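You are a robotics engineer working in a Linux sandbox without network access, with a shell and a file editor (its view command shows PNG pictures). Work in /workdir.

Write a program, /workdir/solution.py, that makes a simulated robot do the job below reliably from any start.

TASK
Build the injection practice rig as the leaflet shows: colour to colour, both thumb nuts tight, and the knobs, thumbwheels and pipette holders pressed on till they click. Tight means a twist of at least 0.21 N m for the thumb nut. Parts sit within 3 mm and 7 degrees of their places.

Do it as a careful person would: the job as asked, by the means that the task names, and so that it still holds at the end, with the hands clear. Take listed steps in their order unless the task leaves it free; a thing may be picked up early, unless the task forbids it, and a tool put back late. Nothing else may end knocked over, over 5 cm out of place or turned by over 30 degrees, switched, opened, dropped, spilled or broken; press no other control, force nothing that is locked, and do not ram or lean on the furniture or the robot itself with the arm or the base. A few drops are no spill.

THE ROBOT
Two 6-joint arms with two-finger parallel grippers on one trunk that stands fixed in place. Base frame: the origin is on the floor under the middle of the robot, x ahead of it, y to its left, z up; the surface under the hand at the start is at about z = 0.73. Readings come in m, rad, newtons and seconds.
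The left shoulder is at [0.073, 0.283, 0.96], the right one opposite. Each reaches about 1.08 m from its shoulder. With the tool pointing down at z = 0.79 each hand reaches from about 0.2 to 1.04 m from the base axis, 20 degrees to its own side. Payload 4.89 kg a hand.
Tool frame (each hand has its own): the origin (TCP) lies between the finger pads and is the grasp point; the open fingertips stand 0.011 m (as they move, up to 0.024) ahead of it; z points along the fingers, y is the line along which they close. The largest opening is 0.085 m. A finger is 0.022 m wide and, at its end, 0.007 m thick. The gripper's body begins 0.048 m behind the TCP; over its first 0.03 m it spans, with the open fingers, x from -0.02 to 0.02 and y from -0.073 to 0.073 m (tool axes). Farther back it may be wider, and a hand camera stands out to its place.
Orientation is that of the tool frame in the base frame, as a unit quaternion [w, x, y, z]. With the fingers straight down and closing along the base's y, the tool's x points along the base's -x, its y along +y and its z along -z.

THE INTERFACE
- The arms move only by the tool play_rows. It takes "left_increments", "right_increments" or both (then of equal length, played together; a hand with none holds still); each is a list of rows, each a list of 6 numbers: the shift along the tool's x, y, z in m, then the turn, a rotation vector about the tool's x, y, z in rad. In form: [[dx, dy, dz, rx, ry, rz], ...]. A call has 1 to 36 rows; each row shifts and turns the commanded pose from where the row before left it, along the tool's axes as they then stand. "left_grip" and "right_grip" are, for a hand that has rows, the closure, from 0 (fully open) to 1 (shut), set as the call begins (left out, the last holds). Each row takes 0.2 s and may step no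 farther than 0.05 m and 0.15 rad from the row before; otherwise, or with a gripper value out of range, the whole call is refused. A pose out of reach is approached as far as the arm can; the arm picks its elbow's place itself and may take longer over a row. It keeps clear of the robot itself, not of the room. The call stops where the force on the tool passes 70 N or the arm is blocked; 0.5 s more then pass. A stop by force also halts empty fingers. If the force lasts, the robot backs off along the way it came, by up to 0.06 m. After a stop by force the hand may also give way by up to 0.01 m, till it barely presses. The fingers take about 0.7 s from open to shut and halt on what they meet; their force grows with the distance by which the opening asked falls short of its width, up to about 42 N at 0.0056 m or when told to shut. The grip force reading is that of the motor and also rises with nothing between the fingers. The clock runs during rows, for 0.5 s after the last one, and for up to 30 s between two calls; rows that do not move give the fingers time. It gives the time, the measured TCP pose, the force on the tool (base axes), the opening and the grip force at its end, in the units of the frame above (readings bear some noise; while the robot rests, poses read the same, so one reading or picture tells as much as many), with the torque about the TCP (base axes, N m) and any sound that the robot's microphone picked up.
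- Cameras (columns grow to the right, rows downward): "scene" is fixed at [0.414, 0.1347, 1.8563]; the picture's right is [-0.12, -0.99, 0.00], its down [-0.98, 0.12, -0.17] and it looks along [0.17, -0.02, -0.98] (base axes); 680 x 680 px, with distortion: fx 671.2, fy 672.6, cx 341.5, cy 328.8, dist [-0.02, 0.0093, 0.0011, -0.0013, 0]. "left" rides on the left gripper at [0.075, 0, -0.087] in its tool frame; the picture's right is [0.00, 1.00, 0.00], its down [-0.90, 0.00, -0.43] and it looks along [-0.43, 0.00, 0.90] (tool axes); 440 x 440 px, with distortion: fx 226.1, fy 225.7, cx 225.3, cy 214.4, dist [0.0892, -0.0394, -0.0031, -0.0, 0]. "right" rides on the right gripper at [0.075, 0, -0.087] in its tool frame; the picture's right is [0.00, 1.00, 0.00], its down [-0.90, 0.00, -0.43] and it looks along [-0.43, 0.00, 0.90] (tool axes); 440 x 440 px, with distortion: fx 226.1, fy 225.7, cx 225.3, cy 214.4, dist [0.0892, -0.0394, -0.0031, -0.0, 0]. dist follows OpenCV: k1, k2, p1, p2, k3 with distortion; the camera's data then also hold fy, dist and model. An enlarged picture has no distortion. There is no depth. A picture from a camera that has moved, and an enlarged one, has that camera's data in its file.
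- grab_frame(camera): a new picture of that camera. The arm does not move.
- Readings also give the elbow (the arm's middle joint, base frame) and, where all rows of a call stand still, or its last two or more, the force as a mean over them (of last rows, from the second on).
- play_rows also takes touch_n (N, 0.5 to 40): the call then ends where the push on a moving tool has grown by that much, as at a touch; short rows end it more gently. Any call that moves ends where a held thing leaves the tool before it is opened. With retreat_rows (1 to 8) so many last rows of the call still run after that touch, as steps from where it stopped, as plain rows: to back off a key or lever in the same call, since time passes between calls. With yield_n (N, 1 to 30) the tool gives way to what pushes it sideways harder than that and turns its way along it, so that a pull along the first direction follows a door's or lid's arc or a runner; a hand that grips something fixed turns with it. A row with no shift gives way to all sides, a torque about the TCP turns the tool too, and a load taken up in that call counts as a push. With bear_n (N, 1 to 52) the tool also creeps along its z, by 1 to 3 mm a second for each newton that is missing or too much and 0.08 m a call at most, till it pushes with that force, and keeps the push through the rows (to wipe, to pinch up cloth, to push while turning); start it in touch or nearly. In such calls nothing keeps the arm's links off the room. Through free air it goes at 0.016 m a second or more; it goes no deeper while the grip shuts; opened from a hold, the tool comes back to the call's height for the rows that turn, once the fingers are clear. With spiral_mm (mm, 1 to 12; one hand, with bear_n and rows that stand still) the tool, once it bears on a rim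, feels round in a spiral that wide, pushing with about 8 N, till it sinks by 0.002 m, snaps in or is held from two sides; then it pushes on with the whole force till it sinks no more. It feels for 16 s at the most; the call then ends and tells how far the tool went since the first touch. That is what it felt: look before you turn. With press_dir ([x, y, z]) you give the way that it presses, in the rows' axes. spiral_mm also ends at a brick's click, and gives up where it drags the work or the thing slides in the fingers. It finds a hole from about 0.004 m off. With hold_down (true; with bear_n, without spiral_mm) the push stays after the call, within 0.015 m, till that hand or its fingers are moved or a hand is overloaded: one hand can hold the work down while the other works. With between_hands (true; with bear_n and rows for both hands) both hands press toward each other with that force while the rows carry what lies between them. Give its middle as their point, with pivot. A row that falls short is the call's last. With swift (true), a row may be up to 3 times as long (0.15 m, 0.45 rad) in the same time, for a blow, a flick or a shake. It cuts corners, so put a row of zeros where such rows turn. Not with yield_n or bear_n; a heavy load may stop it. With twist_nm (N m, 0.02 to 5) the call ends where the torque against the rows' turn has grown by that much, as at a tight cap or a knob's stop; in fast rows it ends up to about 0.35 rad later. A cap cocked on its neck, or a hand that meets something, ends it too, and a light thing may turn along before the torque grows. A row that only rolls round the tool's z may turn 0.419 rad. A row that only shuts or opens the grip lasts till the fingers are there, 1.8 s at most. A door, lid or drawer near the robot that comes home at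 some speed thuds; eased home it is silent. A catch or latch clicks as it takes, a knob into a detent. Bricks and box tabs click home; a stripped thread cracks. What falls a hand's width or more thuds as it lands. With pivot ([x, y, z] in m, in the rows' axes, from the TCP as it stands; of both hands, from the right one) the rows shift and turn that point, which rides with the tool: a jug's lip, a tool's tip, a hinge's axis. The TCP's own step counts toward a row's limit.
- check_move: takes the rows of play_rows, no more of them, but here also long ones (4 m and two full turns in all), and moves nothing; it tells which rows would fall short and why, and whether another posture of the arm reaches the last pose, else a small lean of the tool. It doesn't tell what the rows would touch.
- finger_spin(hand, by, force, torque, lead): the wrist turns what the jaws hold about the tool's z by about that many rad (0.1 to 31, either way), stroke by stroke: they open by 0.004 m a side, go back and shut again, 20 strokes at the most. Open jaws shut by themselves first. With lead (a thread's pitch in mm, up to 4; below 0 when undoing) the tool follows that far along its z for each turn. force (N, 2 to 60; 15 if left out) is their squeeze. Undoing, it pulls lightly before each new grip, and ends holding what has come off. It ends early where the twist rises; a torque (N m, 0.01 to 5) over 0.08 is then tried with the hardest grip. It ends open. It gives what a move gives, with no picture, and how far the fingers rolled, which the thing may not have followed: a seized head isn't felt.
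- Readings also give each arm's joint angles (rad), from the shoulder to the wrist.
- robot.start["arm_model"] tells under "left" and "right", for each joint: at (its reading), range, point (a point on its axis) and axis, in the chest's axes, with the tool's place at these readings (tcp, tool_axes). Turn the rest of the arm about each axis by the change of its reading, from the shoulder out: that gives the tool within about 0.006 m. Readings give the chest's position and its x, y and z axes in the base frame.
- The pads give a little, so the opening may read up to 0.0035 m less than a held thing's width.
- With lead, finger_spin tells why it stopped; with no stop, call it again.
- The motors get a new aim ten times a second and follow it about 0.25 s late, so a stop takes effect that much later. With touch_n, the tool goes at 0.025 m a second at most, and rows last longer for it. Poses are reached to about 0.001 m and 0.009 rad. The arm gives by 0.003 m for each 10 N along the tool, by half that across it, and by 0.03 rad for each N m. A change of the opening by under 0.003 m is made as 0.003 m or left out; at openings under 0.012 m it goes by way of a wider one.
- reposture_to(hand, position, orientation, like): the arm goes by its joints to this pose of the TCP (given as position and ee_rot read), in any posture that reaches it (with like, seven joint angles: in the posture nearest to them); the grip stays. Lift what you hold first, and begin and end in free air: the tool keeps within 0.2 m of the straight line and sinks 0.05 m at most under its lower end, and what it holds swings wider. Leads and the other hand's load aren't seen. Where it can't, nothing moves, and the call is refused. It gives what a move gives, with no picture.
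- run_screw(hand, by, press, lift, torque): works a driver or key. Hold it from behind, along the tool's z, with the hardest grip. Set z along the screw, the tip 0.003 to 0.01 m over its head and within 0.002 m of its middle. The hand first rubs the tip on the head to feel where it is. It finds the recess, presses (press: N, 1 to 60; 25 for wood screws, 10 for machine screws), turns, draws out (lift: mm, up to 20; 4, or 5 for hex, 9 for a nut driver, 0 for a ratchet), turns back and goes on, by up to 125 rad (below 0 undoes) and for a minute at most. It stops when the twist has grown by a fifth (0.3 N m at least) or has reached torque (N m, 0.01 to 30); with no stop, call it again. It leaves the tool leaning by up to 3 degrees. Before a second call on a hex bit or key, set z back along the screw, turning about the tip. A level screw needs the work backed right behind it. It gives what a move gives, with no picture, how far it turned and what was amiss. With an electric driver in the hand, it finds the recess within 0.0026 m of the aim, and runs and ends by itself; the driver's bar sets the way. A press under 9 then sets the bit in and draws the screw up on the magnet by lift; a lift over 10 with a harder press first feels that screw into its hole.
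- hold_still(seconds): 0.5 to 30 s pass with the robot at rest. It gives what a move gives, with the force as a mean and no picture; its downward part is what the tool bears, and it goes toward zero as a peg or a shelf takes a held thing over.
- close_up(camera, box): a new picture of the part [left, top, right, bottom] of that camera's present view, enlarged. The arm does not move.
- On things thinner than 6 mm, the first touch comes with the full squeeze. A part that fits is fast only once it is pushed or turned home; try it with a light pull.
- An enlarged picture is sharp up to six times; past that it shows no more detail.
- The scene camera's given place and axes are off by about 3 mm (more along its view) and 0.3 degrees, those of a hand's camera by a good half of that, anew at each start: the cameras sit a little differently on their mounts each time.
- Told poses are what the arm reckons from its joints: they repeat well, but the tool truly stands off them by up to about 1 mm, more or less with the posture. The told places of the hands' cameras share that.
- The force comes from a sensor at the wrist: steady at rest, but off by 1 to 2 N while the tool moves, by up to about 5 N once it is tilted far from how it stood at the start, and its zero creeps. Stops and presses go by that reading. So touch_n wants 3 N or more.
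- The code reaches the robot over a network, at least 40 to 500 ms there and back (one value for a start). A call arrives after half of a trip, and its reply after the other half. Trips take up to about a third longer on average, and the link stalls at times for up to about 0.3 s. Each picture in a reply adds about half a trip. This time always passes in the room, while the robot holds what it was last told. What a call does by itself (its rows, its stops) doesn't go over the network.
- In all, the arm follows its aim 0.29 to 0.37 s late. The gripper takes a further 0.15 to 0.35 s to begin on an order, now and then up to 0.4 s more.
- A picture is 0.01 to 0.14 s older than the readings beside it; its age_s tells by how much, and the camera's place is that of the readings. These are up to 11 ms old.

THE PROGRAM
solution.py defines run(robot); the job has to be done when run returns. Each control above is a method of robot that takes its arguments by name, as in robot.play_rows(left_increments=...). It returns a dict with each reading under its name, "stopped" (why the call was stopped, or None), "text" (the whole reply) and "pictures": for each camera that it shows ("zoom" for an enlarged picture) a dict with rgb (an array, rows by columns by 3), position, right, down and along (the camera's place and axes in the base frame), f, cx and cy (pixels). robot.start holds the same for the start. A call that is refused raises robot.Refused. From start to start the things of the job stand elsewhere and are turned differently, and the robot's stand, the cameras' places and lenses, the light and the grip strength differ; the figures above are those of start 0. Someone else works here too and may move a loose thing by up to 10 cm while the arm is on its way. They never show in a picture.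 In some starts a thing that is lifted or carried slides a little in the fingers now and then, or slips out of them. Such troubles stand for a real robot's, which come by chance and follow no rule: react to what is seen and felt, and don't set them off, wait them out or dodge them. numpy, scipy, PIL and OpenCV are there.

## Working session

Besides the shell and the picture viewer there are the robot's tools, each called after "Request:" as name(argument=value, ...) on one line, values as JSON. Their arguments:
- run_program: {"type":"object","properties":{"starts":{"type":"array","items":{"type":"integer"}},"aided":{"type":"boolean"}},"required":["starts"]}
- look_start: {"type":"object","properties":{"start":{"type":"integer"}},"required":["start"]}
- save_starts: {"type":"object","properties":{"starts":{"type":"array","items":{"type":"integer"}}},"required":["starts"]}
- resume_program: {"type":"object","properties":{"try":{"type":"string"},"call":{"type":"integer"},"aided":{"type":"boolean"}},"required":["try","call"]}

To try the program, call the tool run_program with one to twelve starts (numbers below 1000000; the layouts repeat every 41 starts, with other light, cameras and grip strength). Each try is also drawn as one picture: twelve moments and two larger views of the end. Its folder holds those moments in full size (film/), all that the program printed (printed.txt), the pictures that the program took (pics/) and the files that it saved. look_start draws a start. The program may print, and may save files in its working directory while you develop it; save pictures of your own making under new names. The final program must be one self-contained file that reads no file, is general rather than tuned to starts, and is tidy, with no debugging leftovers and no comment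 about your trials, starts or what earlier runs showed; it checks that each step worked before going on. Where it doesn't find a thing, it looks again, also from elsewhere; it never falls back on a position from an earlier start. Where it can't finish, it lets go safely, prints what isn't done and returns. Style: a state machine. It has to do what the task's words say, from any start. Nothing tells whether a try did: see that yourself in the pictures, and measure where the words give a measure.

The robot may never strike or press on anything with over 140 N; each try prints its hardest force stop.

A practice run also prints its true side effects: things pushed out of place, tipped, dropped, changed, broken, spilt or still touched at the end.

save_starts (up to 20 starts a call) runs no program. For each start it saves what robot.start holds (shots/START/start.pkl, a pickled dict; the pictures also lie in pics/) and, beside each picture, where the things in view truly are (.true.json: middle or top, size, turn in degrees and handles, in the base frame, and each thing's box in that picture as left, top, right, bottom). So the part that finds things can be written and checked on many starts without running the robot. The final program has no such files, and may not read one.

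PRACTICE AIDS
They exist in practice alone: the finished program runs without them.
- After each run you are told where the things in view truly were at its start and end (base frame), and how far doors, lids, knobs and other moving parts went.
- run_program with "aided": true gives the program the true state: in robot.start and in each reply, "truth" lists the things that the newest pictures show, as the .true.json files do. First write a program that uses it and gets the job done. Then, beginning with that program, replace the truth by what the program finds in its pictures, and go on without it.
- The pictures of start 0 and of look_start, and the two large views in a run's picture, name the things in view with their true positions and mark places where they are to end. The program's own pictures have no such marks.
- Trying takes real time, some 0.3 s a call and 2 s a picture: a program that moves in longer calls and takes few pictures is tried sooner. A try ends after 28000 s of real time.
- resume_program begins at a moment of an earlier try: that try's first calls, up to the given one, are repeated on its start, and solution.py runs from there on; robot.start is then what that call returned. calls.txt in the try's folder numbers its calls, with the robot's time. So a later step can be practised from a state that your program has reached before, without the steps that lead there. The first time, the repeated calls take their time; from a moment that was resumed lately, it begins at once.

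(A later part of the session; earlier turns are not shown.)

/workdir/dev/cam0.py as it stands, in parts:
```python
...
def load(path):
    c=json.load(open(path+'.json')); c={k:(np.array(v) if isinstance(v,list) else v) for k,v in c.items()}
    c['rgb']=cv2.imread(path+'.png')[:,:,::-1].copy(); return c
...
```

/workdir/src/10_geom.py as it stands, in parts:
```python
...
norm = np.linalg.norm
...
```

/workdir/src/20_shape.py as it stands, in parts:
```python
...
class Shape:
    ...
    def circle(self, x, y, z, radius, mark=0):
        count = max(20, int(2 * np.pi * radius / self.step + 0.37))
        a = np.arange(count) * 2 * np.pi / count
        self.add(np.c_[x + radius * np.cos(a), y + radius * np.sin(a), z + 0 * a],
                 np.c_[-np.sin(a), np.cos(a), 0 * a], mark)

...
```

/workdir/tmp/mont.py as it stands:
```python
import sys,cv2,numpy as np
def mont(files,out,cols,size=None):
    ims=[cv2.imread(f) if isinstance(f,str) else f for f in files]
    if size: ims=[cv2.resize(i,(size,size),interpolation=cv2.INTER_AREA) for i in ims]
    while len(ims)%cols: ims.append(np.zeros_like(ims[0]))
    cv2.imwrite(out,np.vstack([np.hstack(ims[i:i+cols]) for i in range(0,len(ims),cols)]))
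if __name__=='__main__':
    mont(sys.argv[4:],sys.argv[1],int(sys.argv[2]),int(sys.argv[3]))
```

View /workdir/start0/pics/000_scene.png

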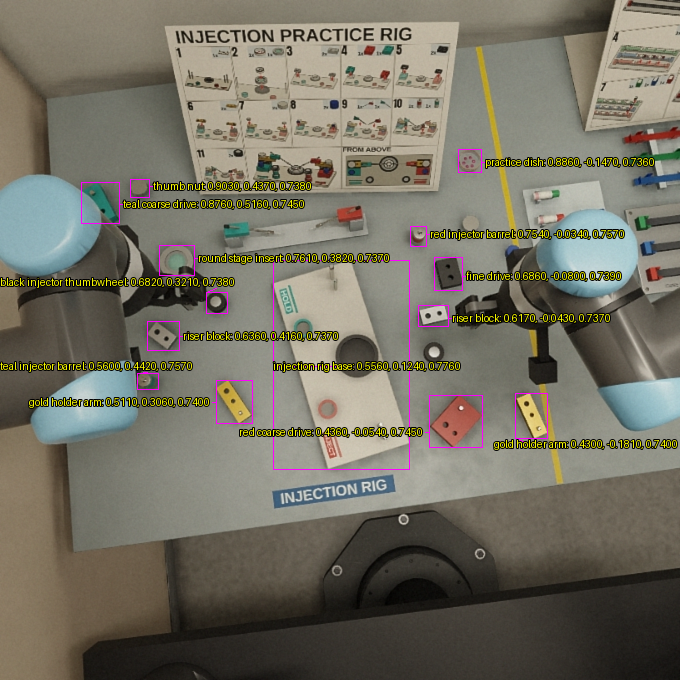

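```bash
cd /workdir && cat dev/m_base.py dev/m_parts.py dev/m_holder.py; ls runs/007_start0 runs/007_start0/pics | head -30; python -c "
import pickle
d=pickle.load(open('runs/007_start0/log.pkl','rb'))
s=d['start']
print(s.keys())
for t in s['truth']: print(t)
"
```

```text
from measure import *
L=pickle.load(open('/workdir/runs/005_start5/log.pkl','rb'))
def base(P):
    s=Shape(3); h=P['h']
    s.rectangle(-P['L'],P['L'],-P['W'],P['W'],h); s.rectangle(-162,162,-70,70,P['bot']); s.box(-P['L'],P['L'],-P['W'],P['W'],0,h)
    s.circle(0,P['ry'],P['rh'],P['rr']); s.circle(0,P['ry'],h,P['rb']); s.circle(0,P['ry'],P['rh'],P['ri']); s.drum(0,P['ry'],P['rr'],h,P['rh'])
    for k in (1,-1):
        x=k*P['sx']
        s.circle(x,P['sy'],P['sh'],P['so']);s.circle(x,P['sy'],P['sh'],P['si']);s.circle(x,P['sy'],h,P['so']);s.drum(x,P['sy'],P['so'],h,P['sh'])
        s.rectangle(k*P['l0'],k*P['l1'],P['l2'],P['l3'],P['lh']);s.rectangle(k*P['b0'],k*P['b1'],P['b2'],P['b3'],P['lh'])
        s.circle(k*P['px'],P['py'],P['ph'],P['pt']); s.rod((k*P['px'],P['py'],h+5),(k*P['px'],P['py'],P['ph']-3),P['pr']); s.drum(k*P['px'],P['py'],P['pr']-0.3,h,P['ph']-2)
        s.circle(k*P['qx'],P['py'],P['qh'],P['qt']); s.rod((k*P['qx'],P['py'],h+5),(k*P['qx'],P['py'],P['qh']-3),P['qr']); s.drum(k*P['qx'],P['py'],P['qr']-0.3,h,P['qh']-2)
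    return s
dims=dict(bot=3,h=15,lh=15.2,rb=36,L=162,W=69.5,ry=30,rh=23,rr=36,ri=29.5,sx=70,sy=-42,sh=29,so=15.5,si=11.5,l0=103,l1=147,l2=-62.5,l3=-49.5,b0=100,b1=150,b2=-46,b3=-42,px=140,py=30,ph=93,pt=3,pr=4,qx=120,qh=79,qt=2,qr=3)
base.dims=dims
if __name__=='__main__':
    views=[V(L[i]['pic']) for i in list(range(45,65))+[13,21,28,40,43]]
    P=dict(x=581,y=222,z=730,yaw=-87,**dims)
    cam=['rcx','rcy','rcz','rcrx','rcry','rcrz']
    sig=dict(z=0.001,sx=0.001,px=0.001,rcrx=0.3,rcry=0.3,rcrz=0.3)
    P=measure(views,base,P,['x','y','z','yaw']+cam,(5,4,3,2,2),sig=sig)
    fr=[k for k in dims if k!='h']
    P=measure(views,base,P,['x','y','z','yaw']+cam+fr,(3,2,2,1.5,1,1,0.7),sig=sig)
    P=measure(views,base,P,['x','y','z','yaw','fu','fv']+cam+fr,(1,0.7,0.5,0.5),sig=sig,draw='/workdir/tmp/a.png')
    pickle.dump(P,open('/workdir/tmp/Pbase.pkl','wb'))
    im=cv2.imread('/workdir/tmp/a.png'); cv2.imwrite('/workdir/tmp/a.png',im[:1980])
from measure import *
L=pickle.load(open('/workdir/runs/005_start5/log.pkl','rb'))
PB=pickle.load(open('/workdir/tmp/Pbase.pkl','rb')); CAM={k:v for k,v in PB.items() if k.startswith('rc')}
def block(s,P,x0,x1,y0,y1,h):
    s.rectangle(x0,x1,y0,y1,h); s.rectangle(x0,x1,y0,y1,0); s.box(x0,x1,y0,y1,0,h)
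    for x in (x0,x1):
        for y in (y0,y1): s.line((x,y,1),(x,y,h-1))
def holed(P):
    s=Shape(1.5); block(s,P,-P['a'],P['a'],-P['b'],P['b'],P['h'])
    s.circle(P['x1'],P['y1'],P['h'],P['r1']); s.circle(P['x2'],P['y1'],P['h'],P['r2'])
    if 'ux' in P:
        s.circle(P['ux'],P['uy'],P['uh'],P['ut']); s.rod((P['ux'],P['uy'],P['h']),(P['ux'],P['uy'],P['uh']-2),P['ur']); s.drum(P['ux'],P['uy'],P['ur']-0.2,0,P['uh']-1.5)
    if 'gx' in P:
        s.rectangle(P['gx']-P['gt'],P['gx']+P['gt'],-P['gt'],P['gt'],P['gh']); s.rectangle(P['gx']-P['gr'],P['gx']+P['gr'],-P['gr'],P['gr'],P['gm']); s.box(P['gx']-P['gr'],P['gx']+P['gr'],-P['gr'],P['gr'],0,P['gm'])
    return s
def rnd(P):
    s=Shape(1.5); s.circle(0,0,P['h'],P['rt']); s.circle(0,0,P['z0'],P['r']); s.rod((0,0,2),(0,0,P['h']-2),P['r']); s.drum(0,0,P['r'],P['z0'],min(P['h']-1,P.get('h3',99)-1))
    if 'r2' in P: s.circle(0,0,P['h2'],P['r2'])
    if 'r3' in P: s.circle(0,0,P['h3'],P['r3'])
    if 'b0' in P: s.circle(0,0,P['b0'],P['r']);s.circle(0,0,P['b1'],P['r']); s.drum(0,0,P['r2'],0,P['h2']-.5)
    return s
def dish(P):
    s=Shape(1.5); s.circle(0,0,P['h'],P['rt']); s.circle(0,0,P['h'],P['r2']); 
    for k in range(6): s.circle(P['br']*np.cos(k*np.pi/3),P['br']*np.sin(k*np.pi/3),P['bz'],P['bs'])
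    return s
def holder(P):
    s=Shape(1.5); a,b=P['a'],P['b']
    s.rectangle(-a,a,-b,b,P['h']); s.rectangle(-a,a,-b,b,P['z0']); s.box(-a,a,-b,b,P['z0'],P['h'])
    for x in (-a,a):
        for y in (-b,b): s.line((x,y,P['z0']+1),(x,y,P['h']-1))
    return s
J=dict(riser=(holed,(609,-35,-101),dict(a=22,b=13,h=14,x1=10,x2=-10,y1=0,r1=4.8,r2=3.8)),
 fine=(holed,(430,-146,41),dict(a=24,b=18,h=18,x1=-10,x2=10,y1=0,r1=4.8,r2=3.8)),
 coarse=(holed,(432,109,-25),dict(a=25,b=35,h=22,x1=10,x2=-10,y1=20,r1=4.8,r2=3.8,ux=10,uy=-18,uh=31,ut=3,ur=4)),
 gold=(holed,(458,-26,23),dict(a=35,b=12,h=12,x1=-22,x2=-2,y1=0,r1=4.8,r2=3.8,gx=23,gh=20,gt=2,gr=3,gm=18)),
 knob=(rnd,(583,22,0),dict(h=18,rt=11.3,r=11.7,z0=0)),nut=(rnd,(699,-57,0),dict(h=16,rt=14,r=14.7,z0=2)),
 wheel=(rnd,(676,4,0),dict(h=15,rt=16,r=16.5,z0=0,r2=9,h2=16)),barrel=(rnd,(763,-59,0),dict(h=45,rt=10.3,r=11,z0=0.5,r2=3,h2=55,b0=22,b1=40)),
 holder=(holder,(754,136,-87),dict(h=80,a=20,b=8,z0=66,tx0=22,tz=101,sl=0.75,cr=3.6,rr=2.5)),
 insert=(rnd,(433,257,0),dict(h=14,rt=29,r=29,z0=0,r2=19.5,h2=14,r3=15,h3=12)),dish=(dish,(779,-117,73),dict(h=12,rt=19,r2=18,br=9,bz=3,bs=2.8)))
ims=[]
for n in sys.argv[1:]:
    f,(x,y,yaw),d=J[n]
    views=[V(l['pic']) for l in L if l['tag'].startswith(n)]
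    if n=='insert': views+=[V(L[i]['pic']) for i in (13,45,49,53,57,61)]
    P=dict(x=x,y=y,z=730,yaw=yaw,**d,**CAM); print(n)
    po=['x','y']+(['yaw'] if f!=rnd else [])
    P=measure(views,f,P,po,(4,3,2,2,1.5))
    per=[k+str(i) for i in range(len(views)) for k in ('dx','dy')]
    P=measure(views,f,P,po+['z']+[k for k in d if k!='h' or n=='barrel']+per,(2,2,1.5,1,1,0.7,0.5),sig=dict(dx=0.1,dy=0.1,z=0.5,h2=0.01 if n=='barrel' else 3),draw='/workdir/tmp/a.png')
    im=cv2.imread('/workdir/tmp/a.png'); ims.append(cv2.resize(im[:660,:1980],(990,330)))
if len(ims)%2: ims.append(ims[0]*0)
cv2.imwrite('/workdir/tmp/a.png',np.vstack([np.hstack(ims[i:i+2]) for i in range(0,len(ims),2)]))
from measure import *
L=pickle.load(open('/workdir/runs/005_start5/log.pkl','rb'))
PB=pickle.load(open('/workdir/tmp/Pbase.pkl','rb')); CAM={k:v for k,v in PB.items() if k.startswith('rc')}
def holder(P):
    s=Shape(1.5); a,b=P['a'],P['b']
    s.rectangle(-a,a,-b,b,P['h']); s.rectangle(-a,a,-b,b,0); s.box(-a,a,-b,b,0,P['h'])
    for x in (-a,a):
        for y in (-b,b): s.line((x,y,1),(x,y,P['h']-1))
    an=P['an']*DEG; d=np.array([np.cos(an),0,-np.sin(an)]); o=np.array([P['ex'],0,P['h']])
    s.rod(o-d*17,o-d*4,P['rr']); s.rod(o-d*26,o-d*20,P['cr']); s.rod(o+d*24,o+d*55,P['rr']); s.rod(o+d*60,o+d*66,P['lr']); s.rod(o+d*72,o+d*90,P['gr'])
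    return s
d=dict(a=20,b=9,h=14,an=42,ex=5,rr=2.5,cr=3.6,lr=3,gr=0.8)
views=[V(L[i]['pic']) for i in (11,12,41,42,44)]
P=dict(x=755.5,y=133.5,z=791,yaw=95,**d,**CAM)
po=['x','y','z','yaw','tx','ty']
P=measure(views,holder,P,po,(3,2,2,1.5))
P=measure(views,holder,P,po+list(d),(2,2,1.5,1,1,0.7,0.5),draw='/workdir/tmp/a.png')
runs/007_start0:
calls.txt
film
film.png
log.pkl
pics
printed.txt
solution.py

runs/007_start0/pics:
000_left.json
000_left.png
000_right.json
000_right.png
000_scene.json
000_scene.png
002_zoom.json
002_zoom.png
003_zoom.json
003_zoom.png
004_zoom.json
004_zoom.png
005_zoom.json
005_zoom.png
006_zoom.json
006_zoom.png
007_zoom.json
007_zoom.png
008_zoom.json
008_zoom.png
dict_keys(['stopped', 'text', 't', 'left_position', 'left_ee_rot', 'left_wrist_force', 'left_ft_torque', 'left_width', 'left_gripper_force', 'left_joint angles', 'left_elbow', 'right_position', 'right_ee_rot', 'right_wrist_force', 'right_ft_torque', 'right_width', 'right_gripper_force', 'right_joint angles', 'right_elbow', 'chest position', 'chest axes', 'truth', 'pictures', 'arm_model'])
{'name': 'injection rig base', 'centre': [0.556, 0.124, 0.776], 'size': [0.324, 0.14, 0.093], 'yaw': -170.0, 'tilt': 0, 'foot_top_z': [0.73, 0.823]}
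{'name': 'riser block', 'centre': [0.636, 0.416, 0.737], 'size': [0.044, 0.026, 0.014], 'yaw': -133.0, 'tilt': 0, 'foot_top_z': [0.73, 0.744]}
{'name': 'teal coarse drive', 'centre': [0.876, 0.516, 0.745], 'size': [0.05, 0.07, 0.031], 'yaw': 113.0, 'tilt': 0, 'foot_top_z': [0.73, 0.761]}
{'name': 'fine drive', 'centre': [0.637, 0.528, 0.739], 'size': [0.048, 0.036, 0.018], 'yaw': 169.0, 'tilt': 0, 'foot_top_z': [0.73, 0.748]}
{'name': 'gold holder arm', 'centre': [0.511, 0.306, 0.74], 'size': [0.07, 0.024, 0.02], 'yaw': -152.0, 'tilt': 0, 'foot_top_z': [0.73, 0.75]}
{'name': 'teal injector barrel', 'centre': [0.56, 0.442, 0.757], 'size': [0.022, 0.022, 0.055], 'yaw': -168.0, 'tilt': 0, 'foot_top_z': [0.73, 0.785]}
{'name': 'riser block', 'centre': [0.617, -0.043, 0.737], 'size': [0.044, 0.026, 0.014], 'yaw': -84.0, 'tilt': 0, 'foot_top_z': [0.73, 0.744]}
{'name': 'red coarse drive', 'centre': [0.436, -0.054, 0.745], 'size': [0.05, 0.07, 0.031], 'yaw': 40.0, 'tilt': 0, 'foot_top_z': [0.73, 0.761]}
{'name': 'fine drive', 'centre': [0.686, -0.08, 0.739], 'size': [0.048, 0.036, 0.018], 'yaw': 6.0, 'tilt': 0, 'foot_top_z': [0.73, 0.748]}
{'name': 'gold holder arm', 'centre': [0.43, -0.181, 0.74], 'size': [0.07, 0.024, 0.02], 'yaw': -164.0, 'tilt': 0, 'foot_top_z': [0.73, 0.75]}
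{'name': 'red injector barrel', 'centre': [0.754, -0.034, 0.757], 'size': [0.022, 0.022, 0.055], 'yaw': 33.0, 'tilt': 0, 'foot_top_z': [0.73, 0.785]}
{'name': 'round stage insert', 'centre': [0.761, 0.382, 0.737], 'size': [0.058, 0.058, 0.014], 'yaw': -70.0, 'tilt': 0, 'foot_top_z': [0.73, 0.744]}
{'name': 'practice dish', 'centre': [0.886, -0.147, 0.736], 'size': [0.038, 0.038, 0.012], 'yaw': 93.0, 'tilt': 0, 'foot_top_z': [0.73, 0.742]}
{'name': 'thumb nut', 'centre': [0.903, 0.437, 0.738], 'size': [0.03, 0.03, 0.016], 'yaw': 42.0, 'tilt': 0, 'foot_top_z': [0.73, 0.746]}
{'name': 'blue drive knob', 'centre': [0.575, 0.545, 0.739], 'size': [0.024, 0.024, 0.018], 'yaw': 71.0, 'tilt': 0, 'foot_top_z': [0.73, 0.748]}
{'name': 'black injector thumbwheel', 'centre': [0.682, 0.321, 0.738], 'size': [0.034, 0.034, 0.016], 'yaw': 147.0, 'tilt': 0, 'foot_top_z': [0.73, 0.746]}
```

```bash
cd /workdir && cat > dev/mosaic.py <<'E'
import pickle,sys,numpy as np,cv2
def mosaic(n,res=0.0015):
    d=pickle.load(open(f'/workdir/runs/007_start{n}/log.pkl','rb'))
    xs=np.arange(1.2,0.2,-res); ys=np.arange(0.8,-0.4,-res)
    X,Y=np.meshgrid(xs,ys,indexing='ij'); P=np.stack([X,Y,0*X+0.745],-1)
    out=np.zeros(X.shape+(3,),np.uint8); best=np.full(X.shape,9.)
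    for l in d['log']:
        if l['tag']!='survey': continue
        p=l['pic']; R=np.stack([p['right'],p['down'],p['along']],1); c=(P-p['position'])@R
        u=c[...,0]/c[...,2]*p['f']+p['cx']; v=c[...,1]/c[...,2]*p['f']+p['cy']
        ok=(u>0)&(v>0)&(u<439)&(v<439)&(c[...,2]>0); dd=np.linalg.norm(c,axis=2)
        im=cv2.remap(cv2.GaussianBlur(p['rgb'],(0,0),0.6),u.astype('f4'),v.astype('f4'),cv2.INTER_LINEAR)
        m=ok&(dd<best); out[m]=im[m]; best[m]=dd[m]
    cv2.putText(out,str(n),(5,30),0,1,(255,255,0),2)
    return out[...,::-1]
ims=[mosaic(int(a)) for a in sys.argv[1:]]
cv2.imwrite('/workdir/tmp/a.png',np.vstack([np.hstack(ims[i:i+2]) for i in range(0,len(ims),2)]))
E
python dev/mosaic.py 0 12 13 19
```

```text
(no output)
```

View /workdir/tmp/a.png

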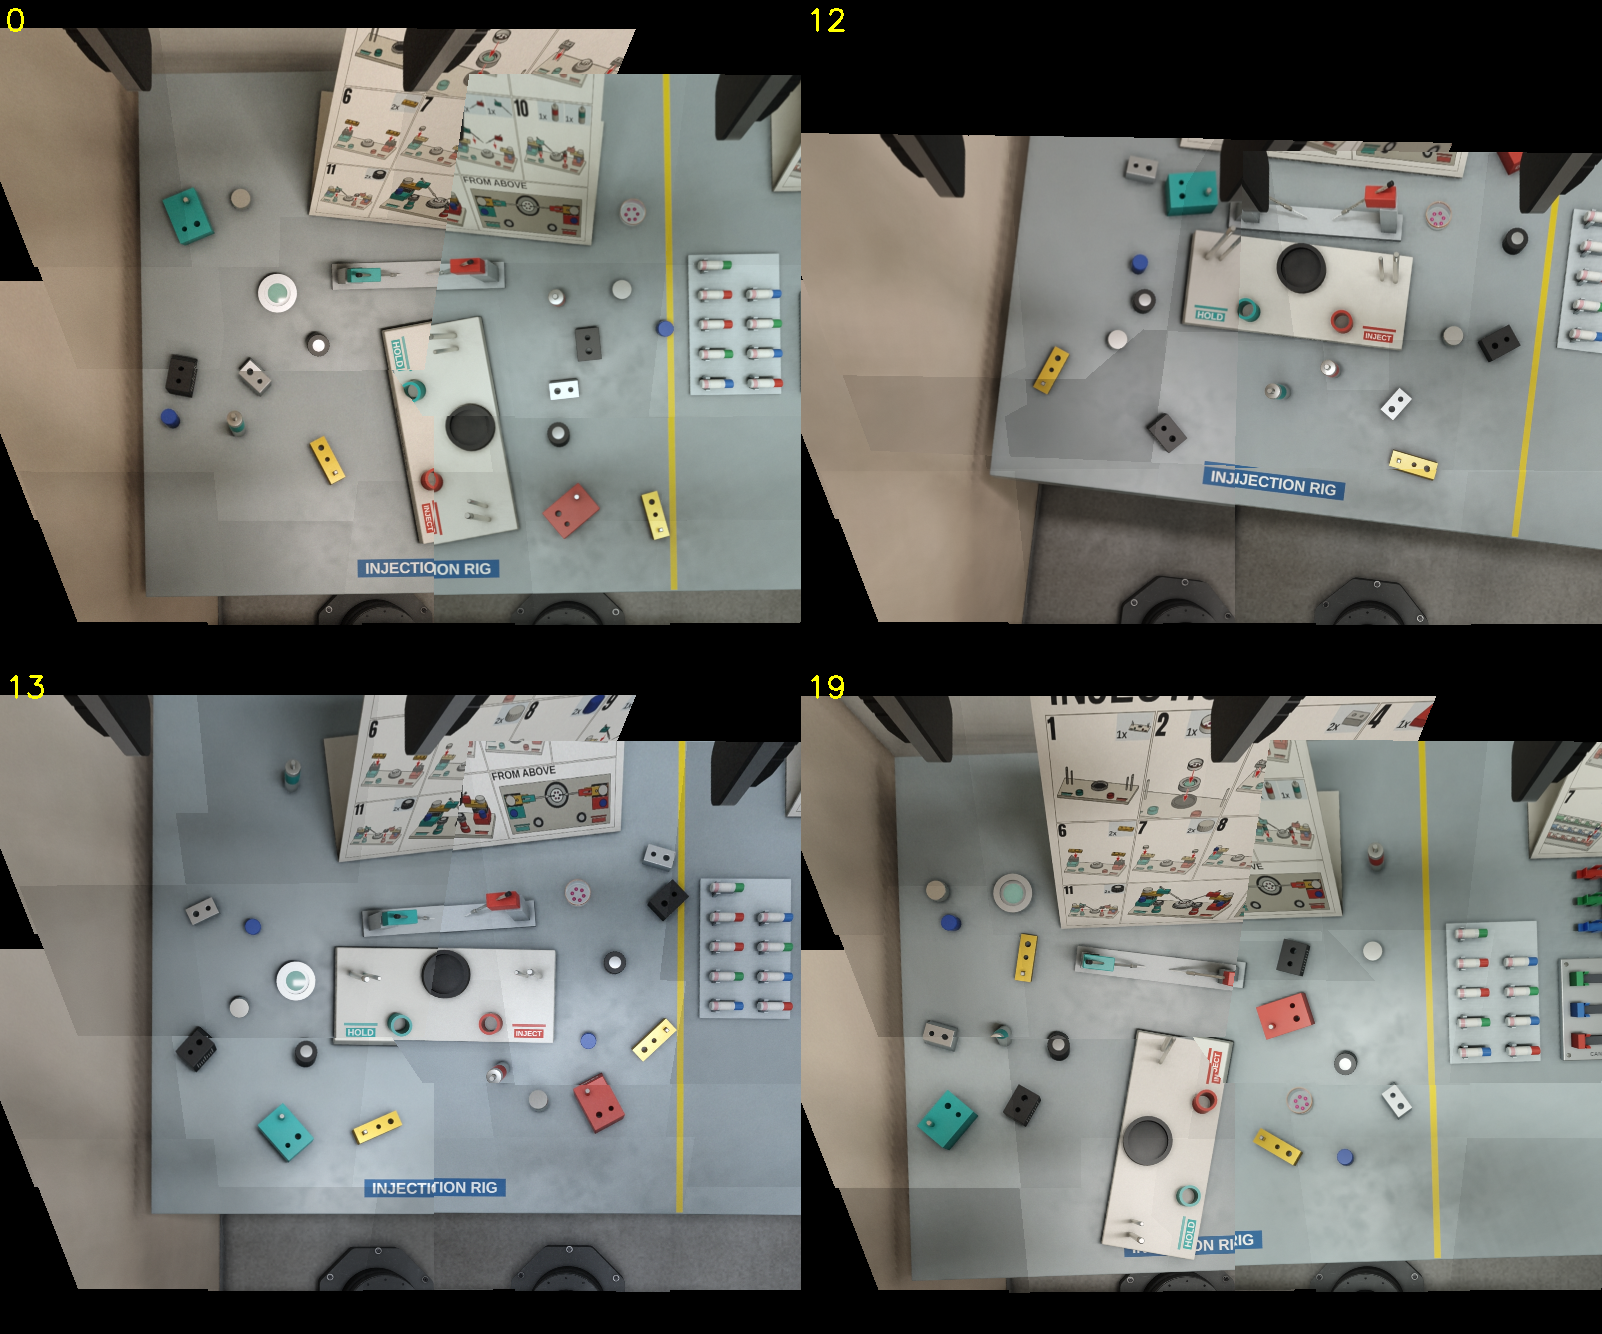

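```bash
cd /workdir && ls runs/007_start12/film runs/005_start5/film; python tmp/mont.py tmp/a.png 2 800 $(ls runs/007_start12/film/* | tail -2) $(ls runs/005_start5/film/* | tail -2); cat runs/007_start12/calls.txt | cut -c1-220 | sed -n '1,3p;14,16p'
```

```text
runs/005_start5/film:
00_0s.png
01_12s.png
02_17s.png
03_28s.png
04_33s.png
05_48s.png
06_53s.png
07_65s.png
08_70s.png
09_82s.png
10_87s.png
11_97s.png

runs/007_start12/film:
00_0s.png
01_0s.png
02_6s.png
03_6s.png
04_6s.png
05_6s.png
06_14s.png
07_14s.png
08_14s.png
09_14s.png
10_19s.png
11_19s.png
1 2.4 s play_rows
2 2.5 s close_up
3 2.6 s close_up
14 5.6 s play_rows
15 5.7 s close_up
16 5.8 s close_up
```

View /workdir/tmp/a.png

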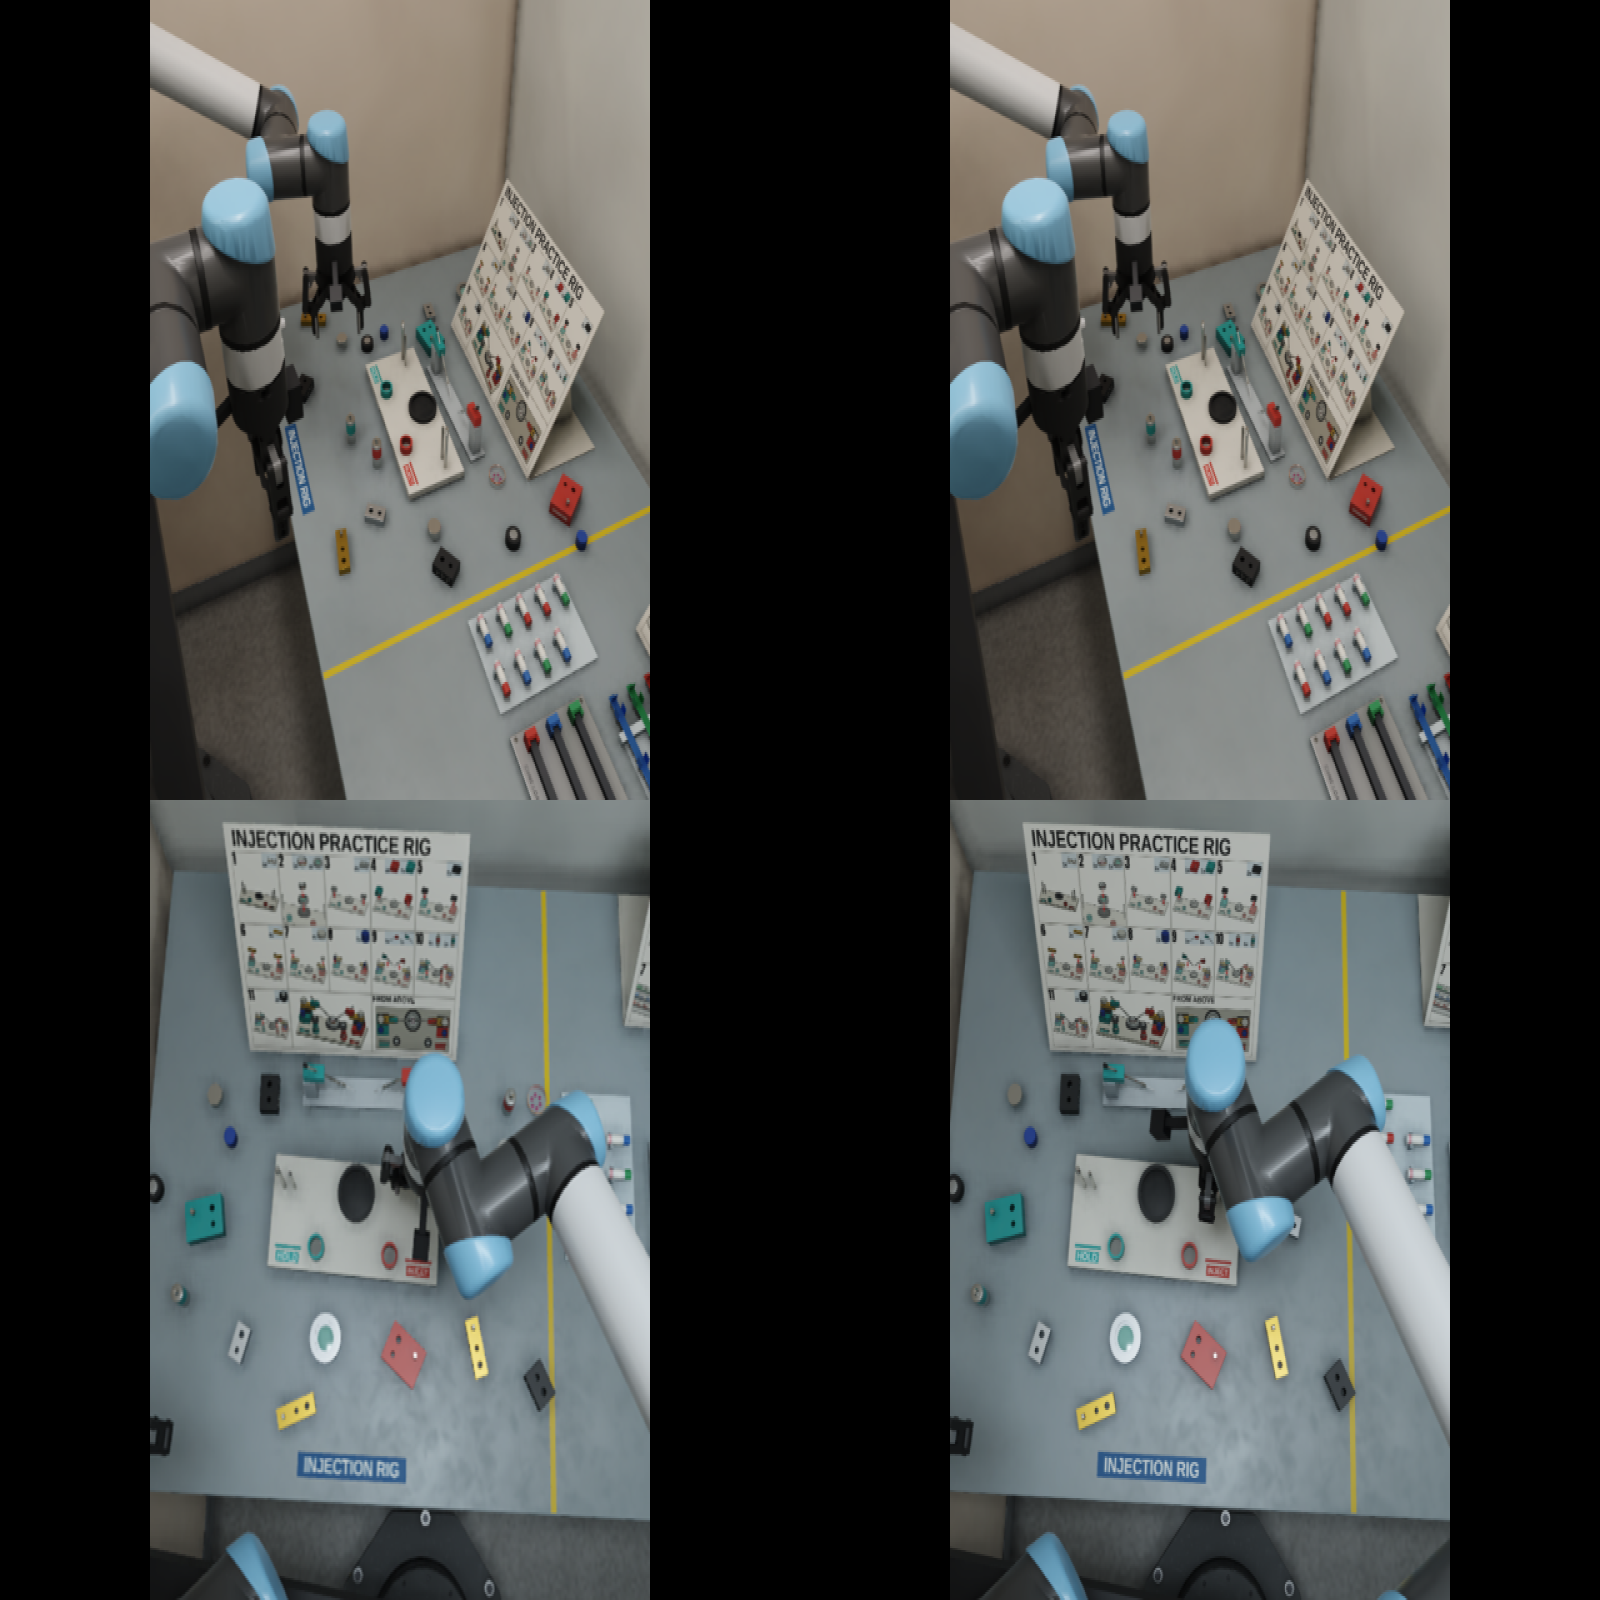

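```bash
cd /workdir && cat > dev/colstat.py <<'E'
import pickle,glob,numpy as np,cv2,collections
S=collections.defaultdict(list); meds=[]
off={'riser':[(0,8,14),(0,-8,14)],'fine':[(0,12,18),(0,-12,18)],'teal coarse':[(0,0,22),(-15,0,22)],'red coarse':[(0,0,22),(-15,0,22)],'gold':[(10,7,12),(-10,-7,12)],'thumb nut':[(0,0,16),(7,0,16)],'blue':[(0,0,18)],'black':[(12.5,0,16),(-12.5,0,16)],'round':[(25,0,14),(-25,0,14)],'injection':[(60,0,15),(-60,0,15),(0,-40,15)]}
for f in sorted(glob.glob('runs/007_*/log.pkl')):
    d=pickle.load(open(f,'rb'))
    for l in d['log']:
        if l['tag']!='survey': continue
        p=l['pic']; R=np.stack([p['right'],p['down'],p['along']],1); im=cv2.blur(p['rgb'],(3,3)); med=np.median(im.reshape(-1,3),0); meds.append(med)
        for t in d['start']['truth']:
            for k,o in list(off.items())+[('green',[(0,0,11)]),('bench',[(0,90,0),(100,-90,0)]),('ring',[(0,30,17)])]:
                if t['name'].startswith({'green':'round','bench':'injection','ring':'injection'}.get(k,k)):
                    a=np.radians(t['yaw']); 
                    for x,y,z in o:
                        P=np.array([t['centre'][0]+(x*np.cos(a)-y*np.sin(a))/1e3,t['centre'][1]+(x*np.sin(a)+y*np.cos(a))/1e3,0.73+z/1e3]); c=(P-p['position'])@R
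                        u,v=c[:2]/c[2]*p['f']+(p['cx'],p['cy'])
                        if 5<u<434 and 5<v<434: S[k].append(im[int(v),int(u)].astype(float))
import matplotlib
E
sed -i '/import matplotlib/d' dev/colstat.py; cat >> dev/colstat.py <<'E'
can=np.full((900,1500,3),40,np.uint8)
for k,v in S.items():
    v=np.array(v); ch=np.c_[v[:,0]-v[:,1],(v[:,0]+v[:,1])/2-v[:,2]]/(v.max(1)[:,None]+10)
    print(k,len(v),'lum',np.percentile(v.mean(1),[2,10,50,90,98]).round(),'rg',np.percentile(ch[:,0],[2,10,50,90,98]).round(2),'yb',np.percentile(ch[:,1],[2,10,50,90,98]).round(2))
    for c,q in zip(ch,v):
        cv2.circle(can,(int(450+c[0]*480),int(450-c[1]*480)),3,q[::-1].tolist(),-1)
cv2.imwrite('tmp/a.png',can[:,:900]); print(np.percentile(np.array(meds),[2,10,50,90,98],axis=0))
E
python dev/colstat.py
```

```text
bench 82 lum [102. 112. 143. 173. 182.] rg [-0.13 -0.09 -0.04  0.01  0.02] yb [-0.11 -0.09 -0.01  0.05  0.09]
injection 134 lum [ 36. 162. 207. 223. 239.] rg [-0.05 -0.02  0.02  0.05  0.06] yb [-0.01  0.    0.05  0.1   0.12]
ring 40 lum [22. 32. 51. 86. 96.] rg [-0.1  -0.05  0.01  0.06  0.08] yb [-0.09 -0.07  0.04  0.09  0.11]
riser 105 lum [ 95. 123. 170. 250. 255.] rg [-0.07 -0.04  0.01  0.05  0.07] yb [-0.06 -0.04  0.02  0.1   0.12]
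fine 134 lum [ 32.  41.  52.  79. 103.] rg [-0.09 -0.04  0.02  0.06  0.07] yb [-0.09 -0.06  0.04  0.09  0.13]
gold 98 lum [ 66.  99. 129. 203. 231.] rg [0.   0.04 0.16 0.23 0.25] yb [0.24 0.35 0.59 0.63 0.64]
round 54 lum [ 99. 120. 152. 210. 241.] rg [-0.05 -0.04  0.02  0.06  0.1 ] yb [-0.05 -0.04  0.05  0.12  0.15]
green 29 lum [116. 125. 149. 177. 196.] rg [-0.27 -0.26 -0.21 -0.17 -0.13] yb [-0.1  -0.1  -0.04  0.05  0.06]
black 50 lum [ 23.  27.  45.  85. 148.] rg [-0.06 -0.04  0.03  0.08  0.09] yb [-0.07 -0.05  0.05  0.15  0.17]
blue 22 lum [ 55.  67.  86.  96. 102.] rg [-0.17 -0.16 -0.15 -0.13 -0.12] yb [-0.59 -0.55 -0.5  -0.48 -0.47]
red coarse 55 lum [ 80.  90. 118. 138. 154.] rg [0.32 0.39 0.54 0.6  0.63] yb [0.2  0.23 0.32 0.37 0.39]
teal coarse 46 lum [ 68.  85. 103. 128. 143.] rg [-0.68 -0.67 -0.62 -0.54 -0.52] yb [-0.35 -0.33 -0.26 -0.2  -0.19]
thumb nut 47 lum [ 84.  94. 138. 191. 206.] rg [-0.04 -0.02  0.04  0.08  0.09] yb [-0.    0.02  0.11  0.16  0.18]
[[ 85.    85.    77.74]
 [ 96.7   97.    93.  ]
 [138.   141.   138.  ]
 [165.   172.   169.3 ]
 [180.   183.26 181.  ]]
```

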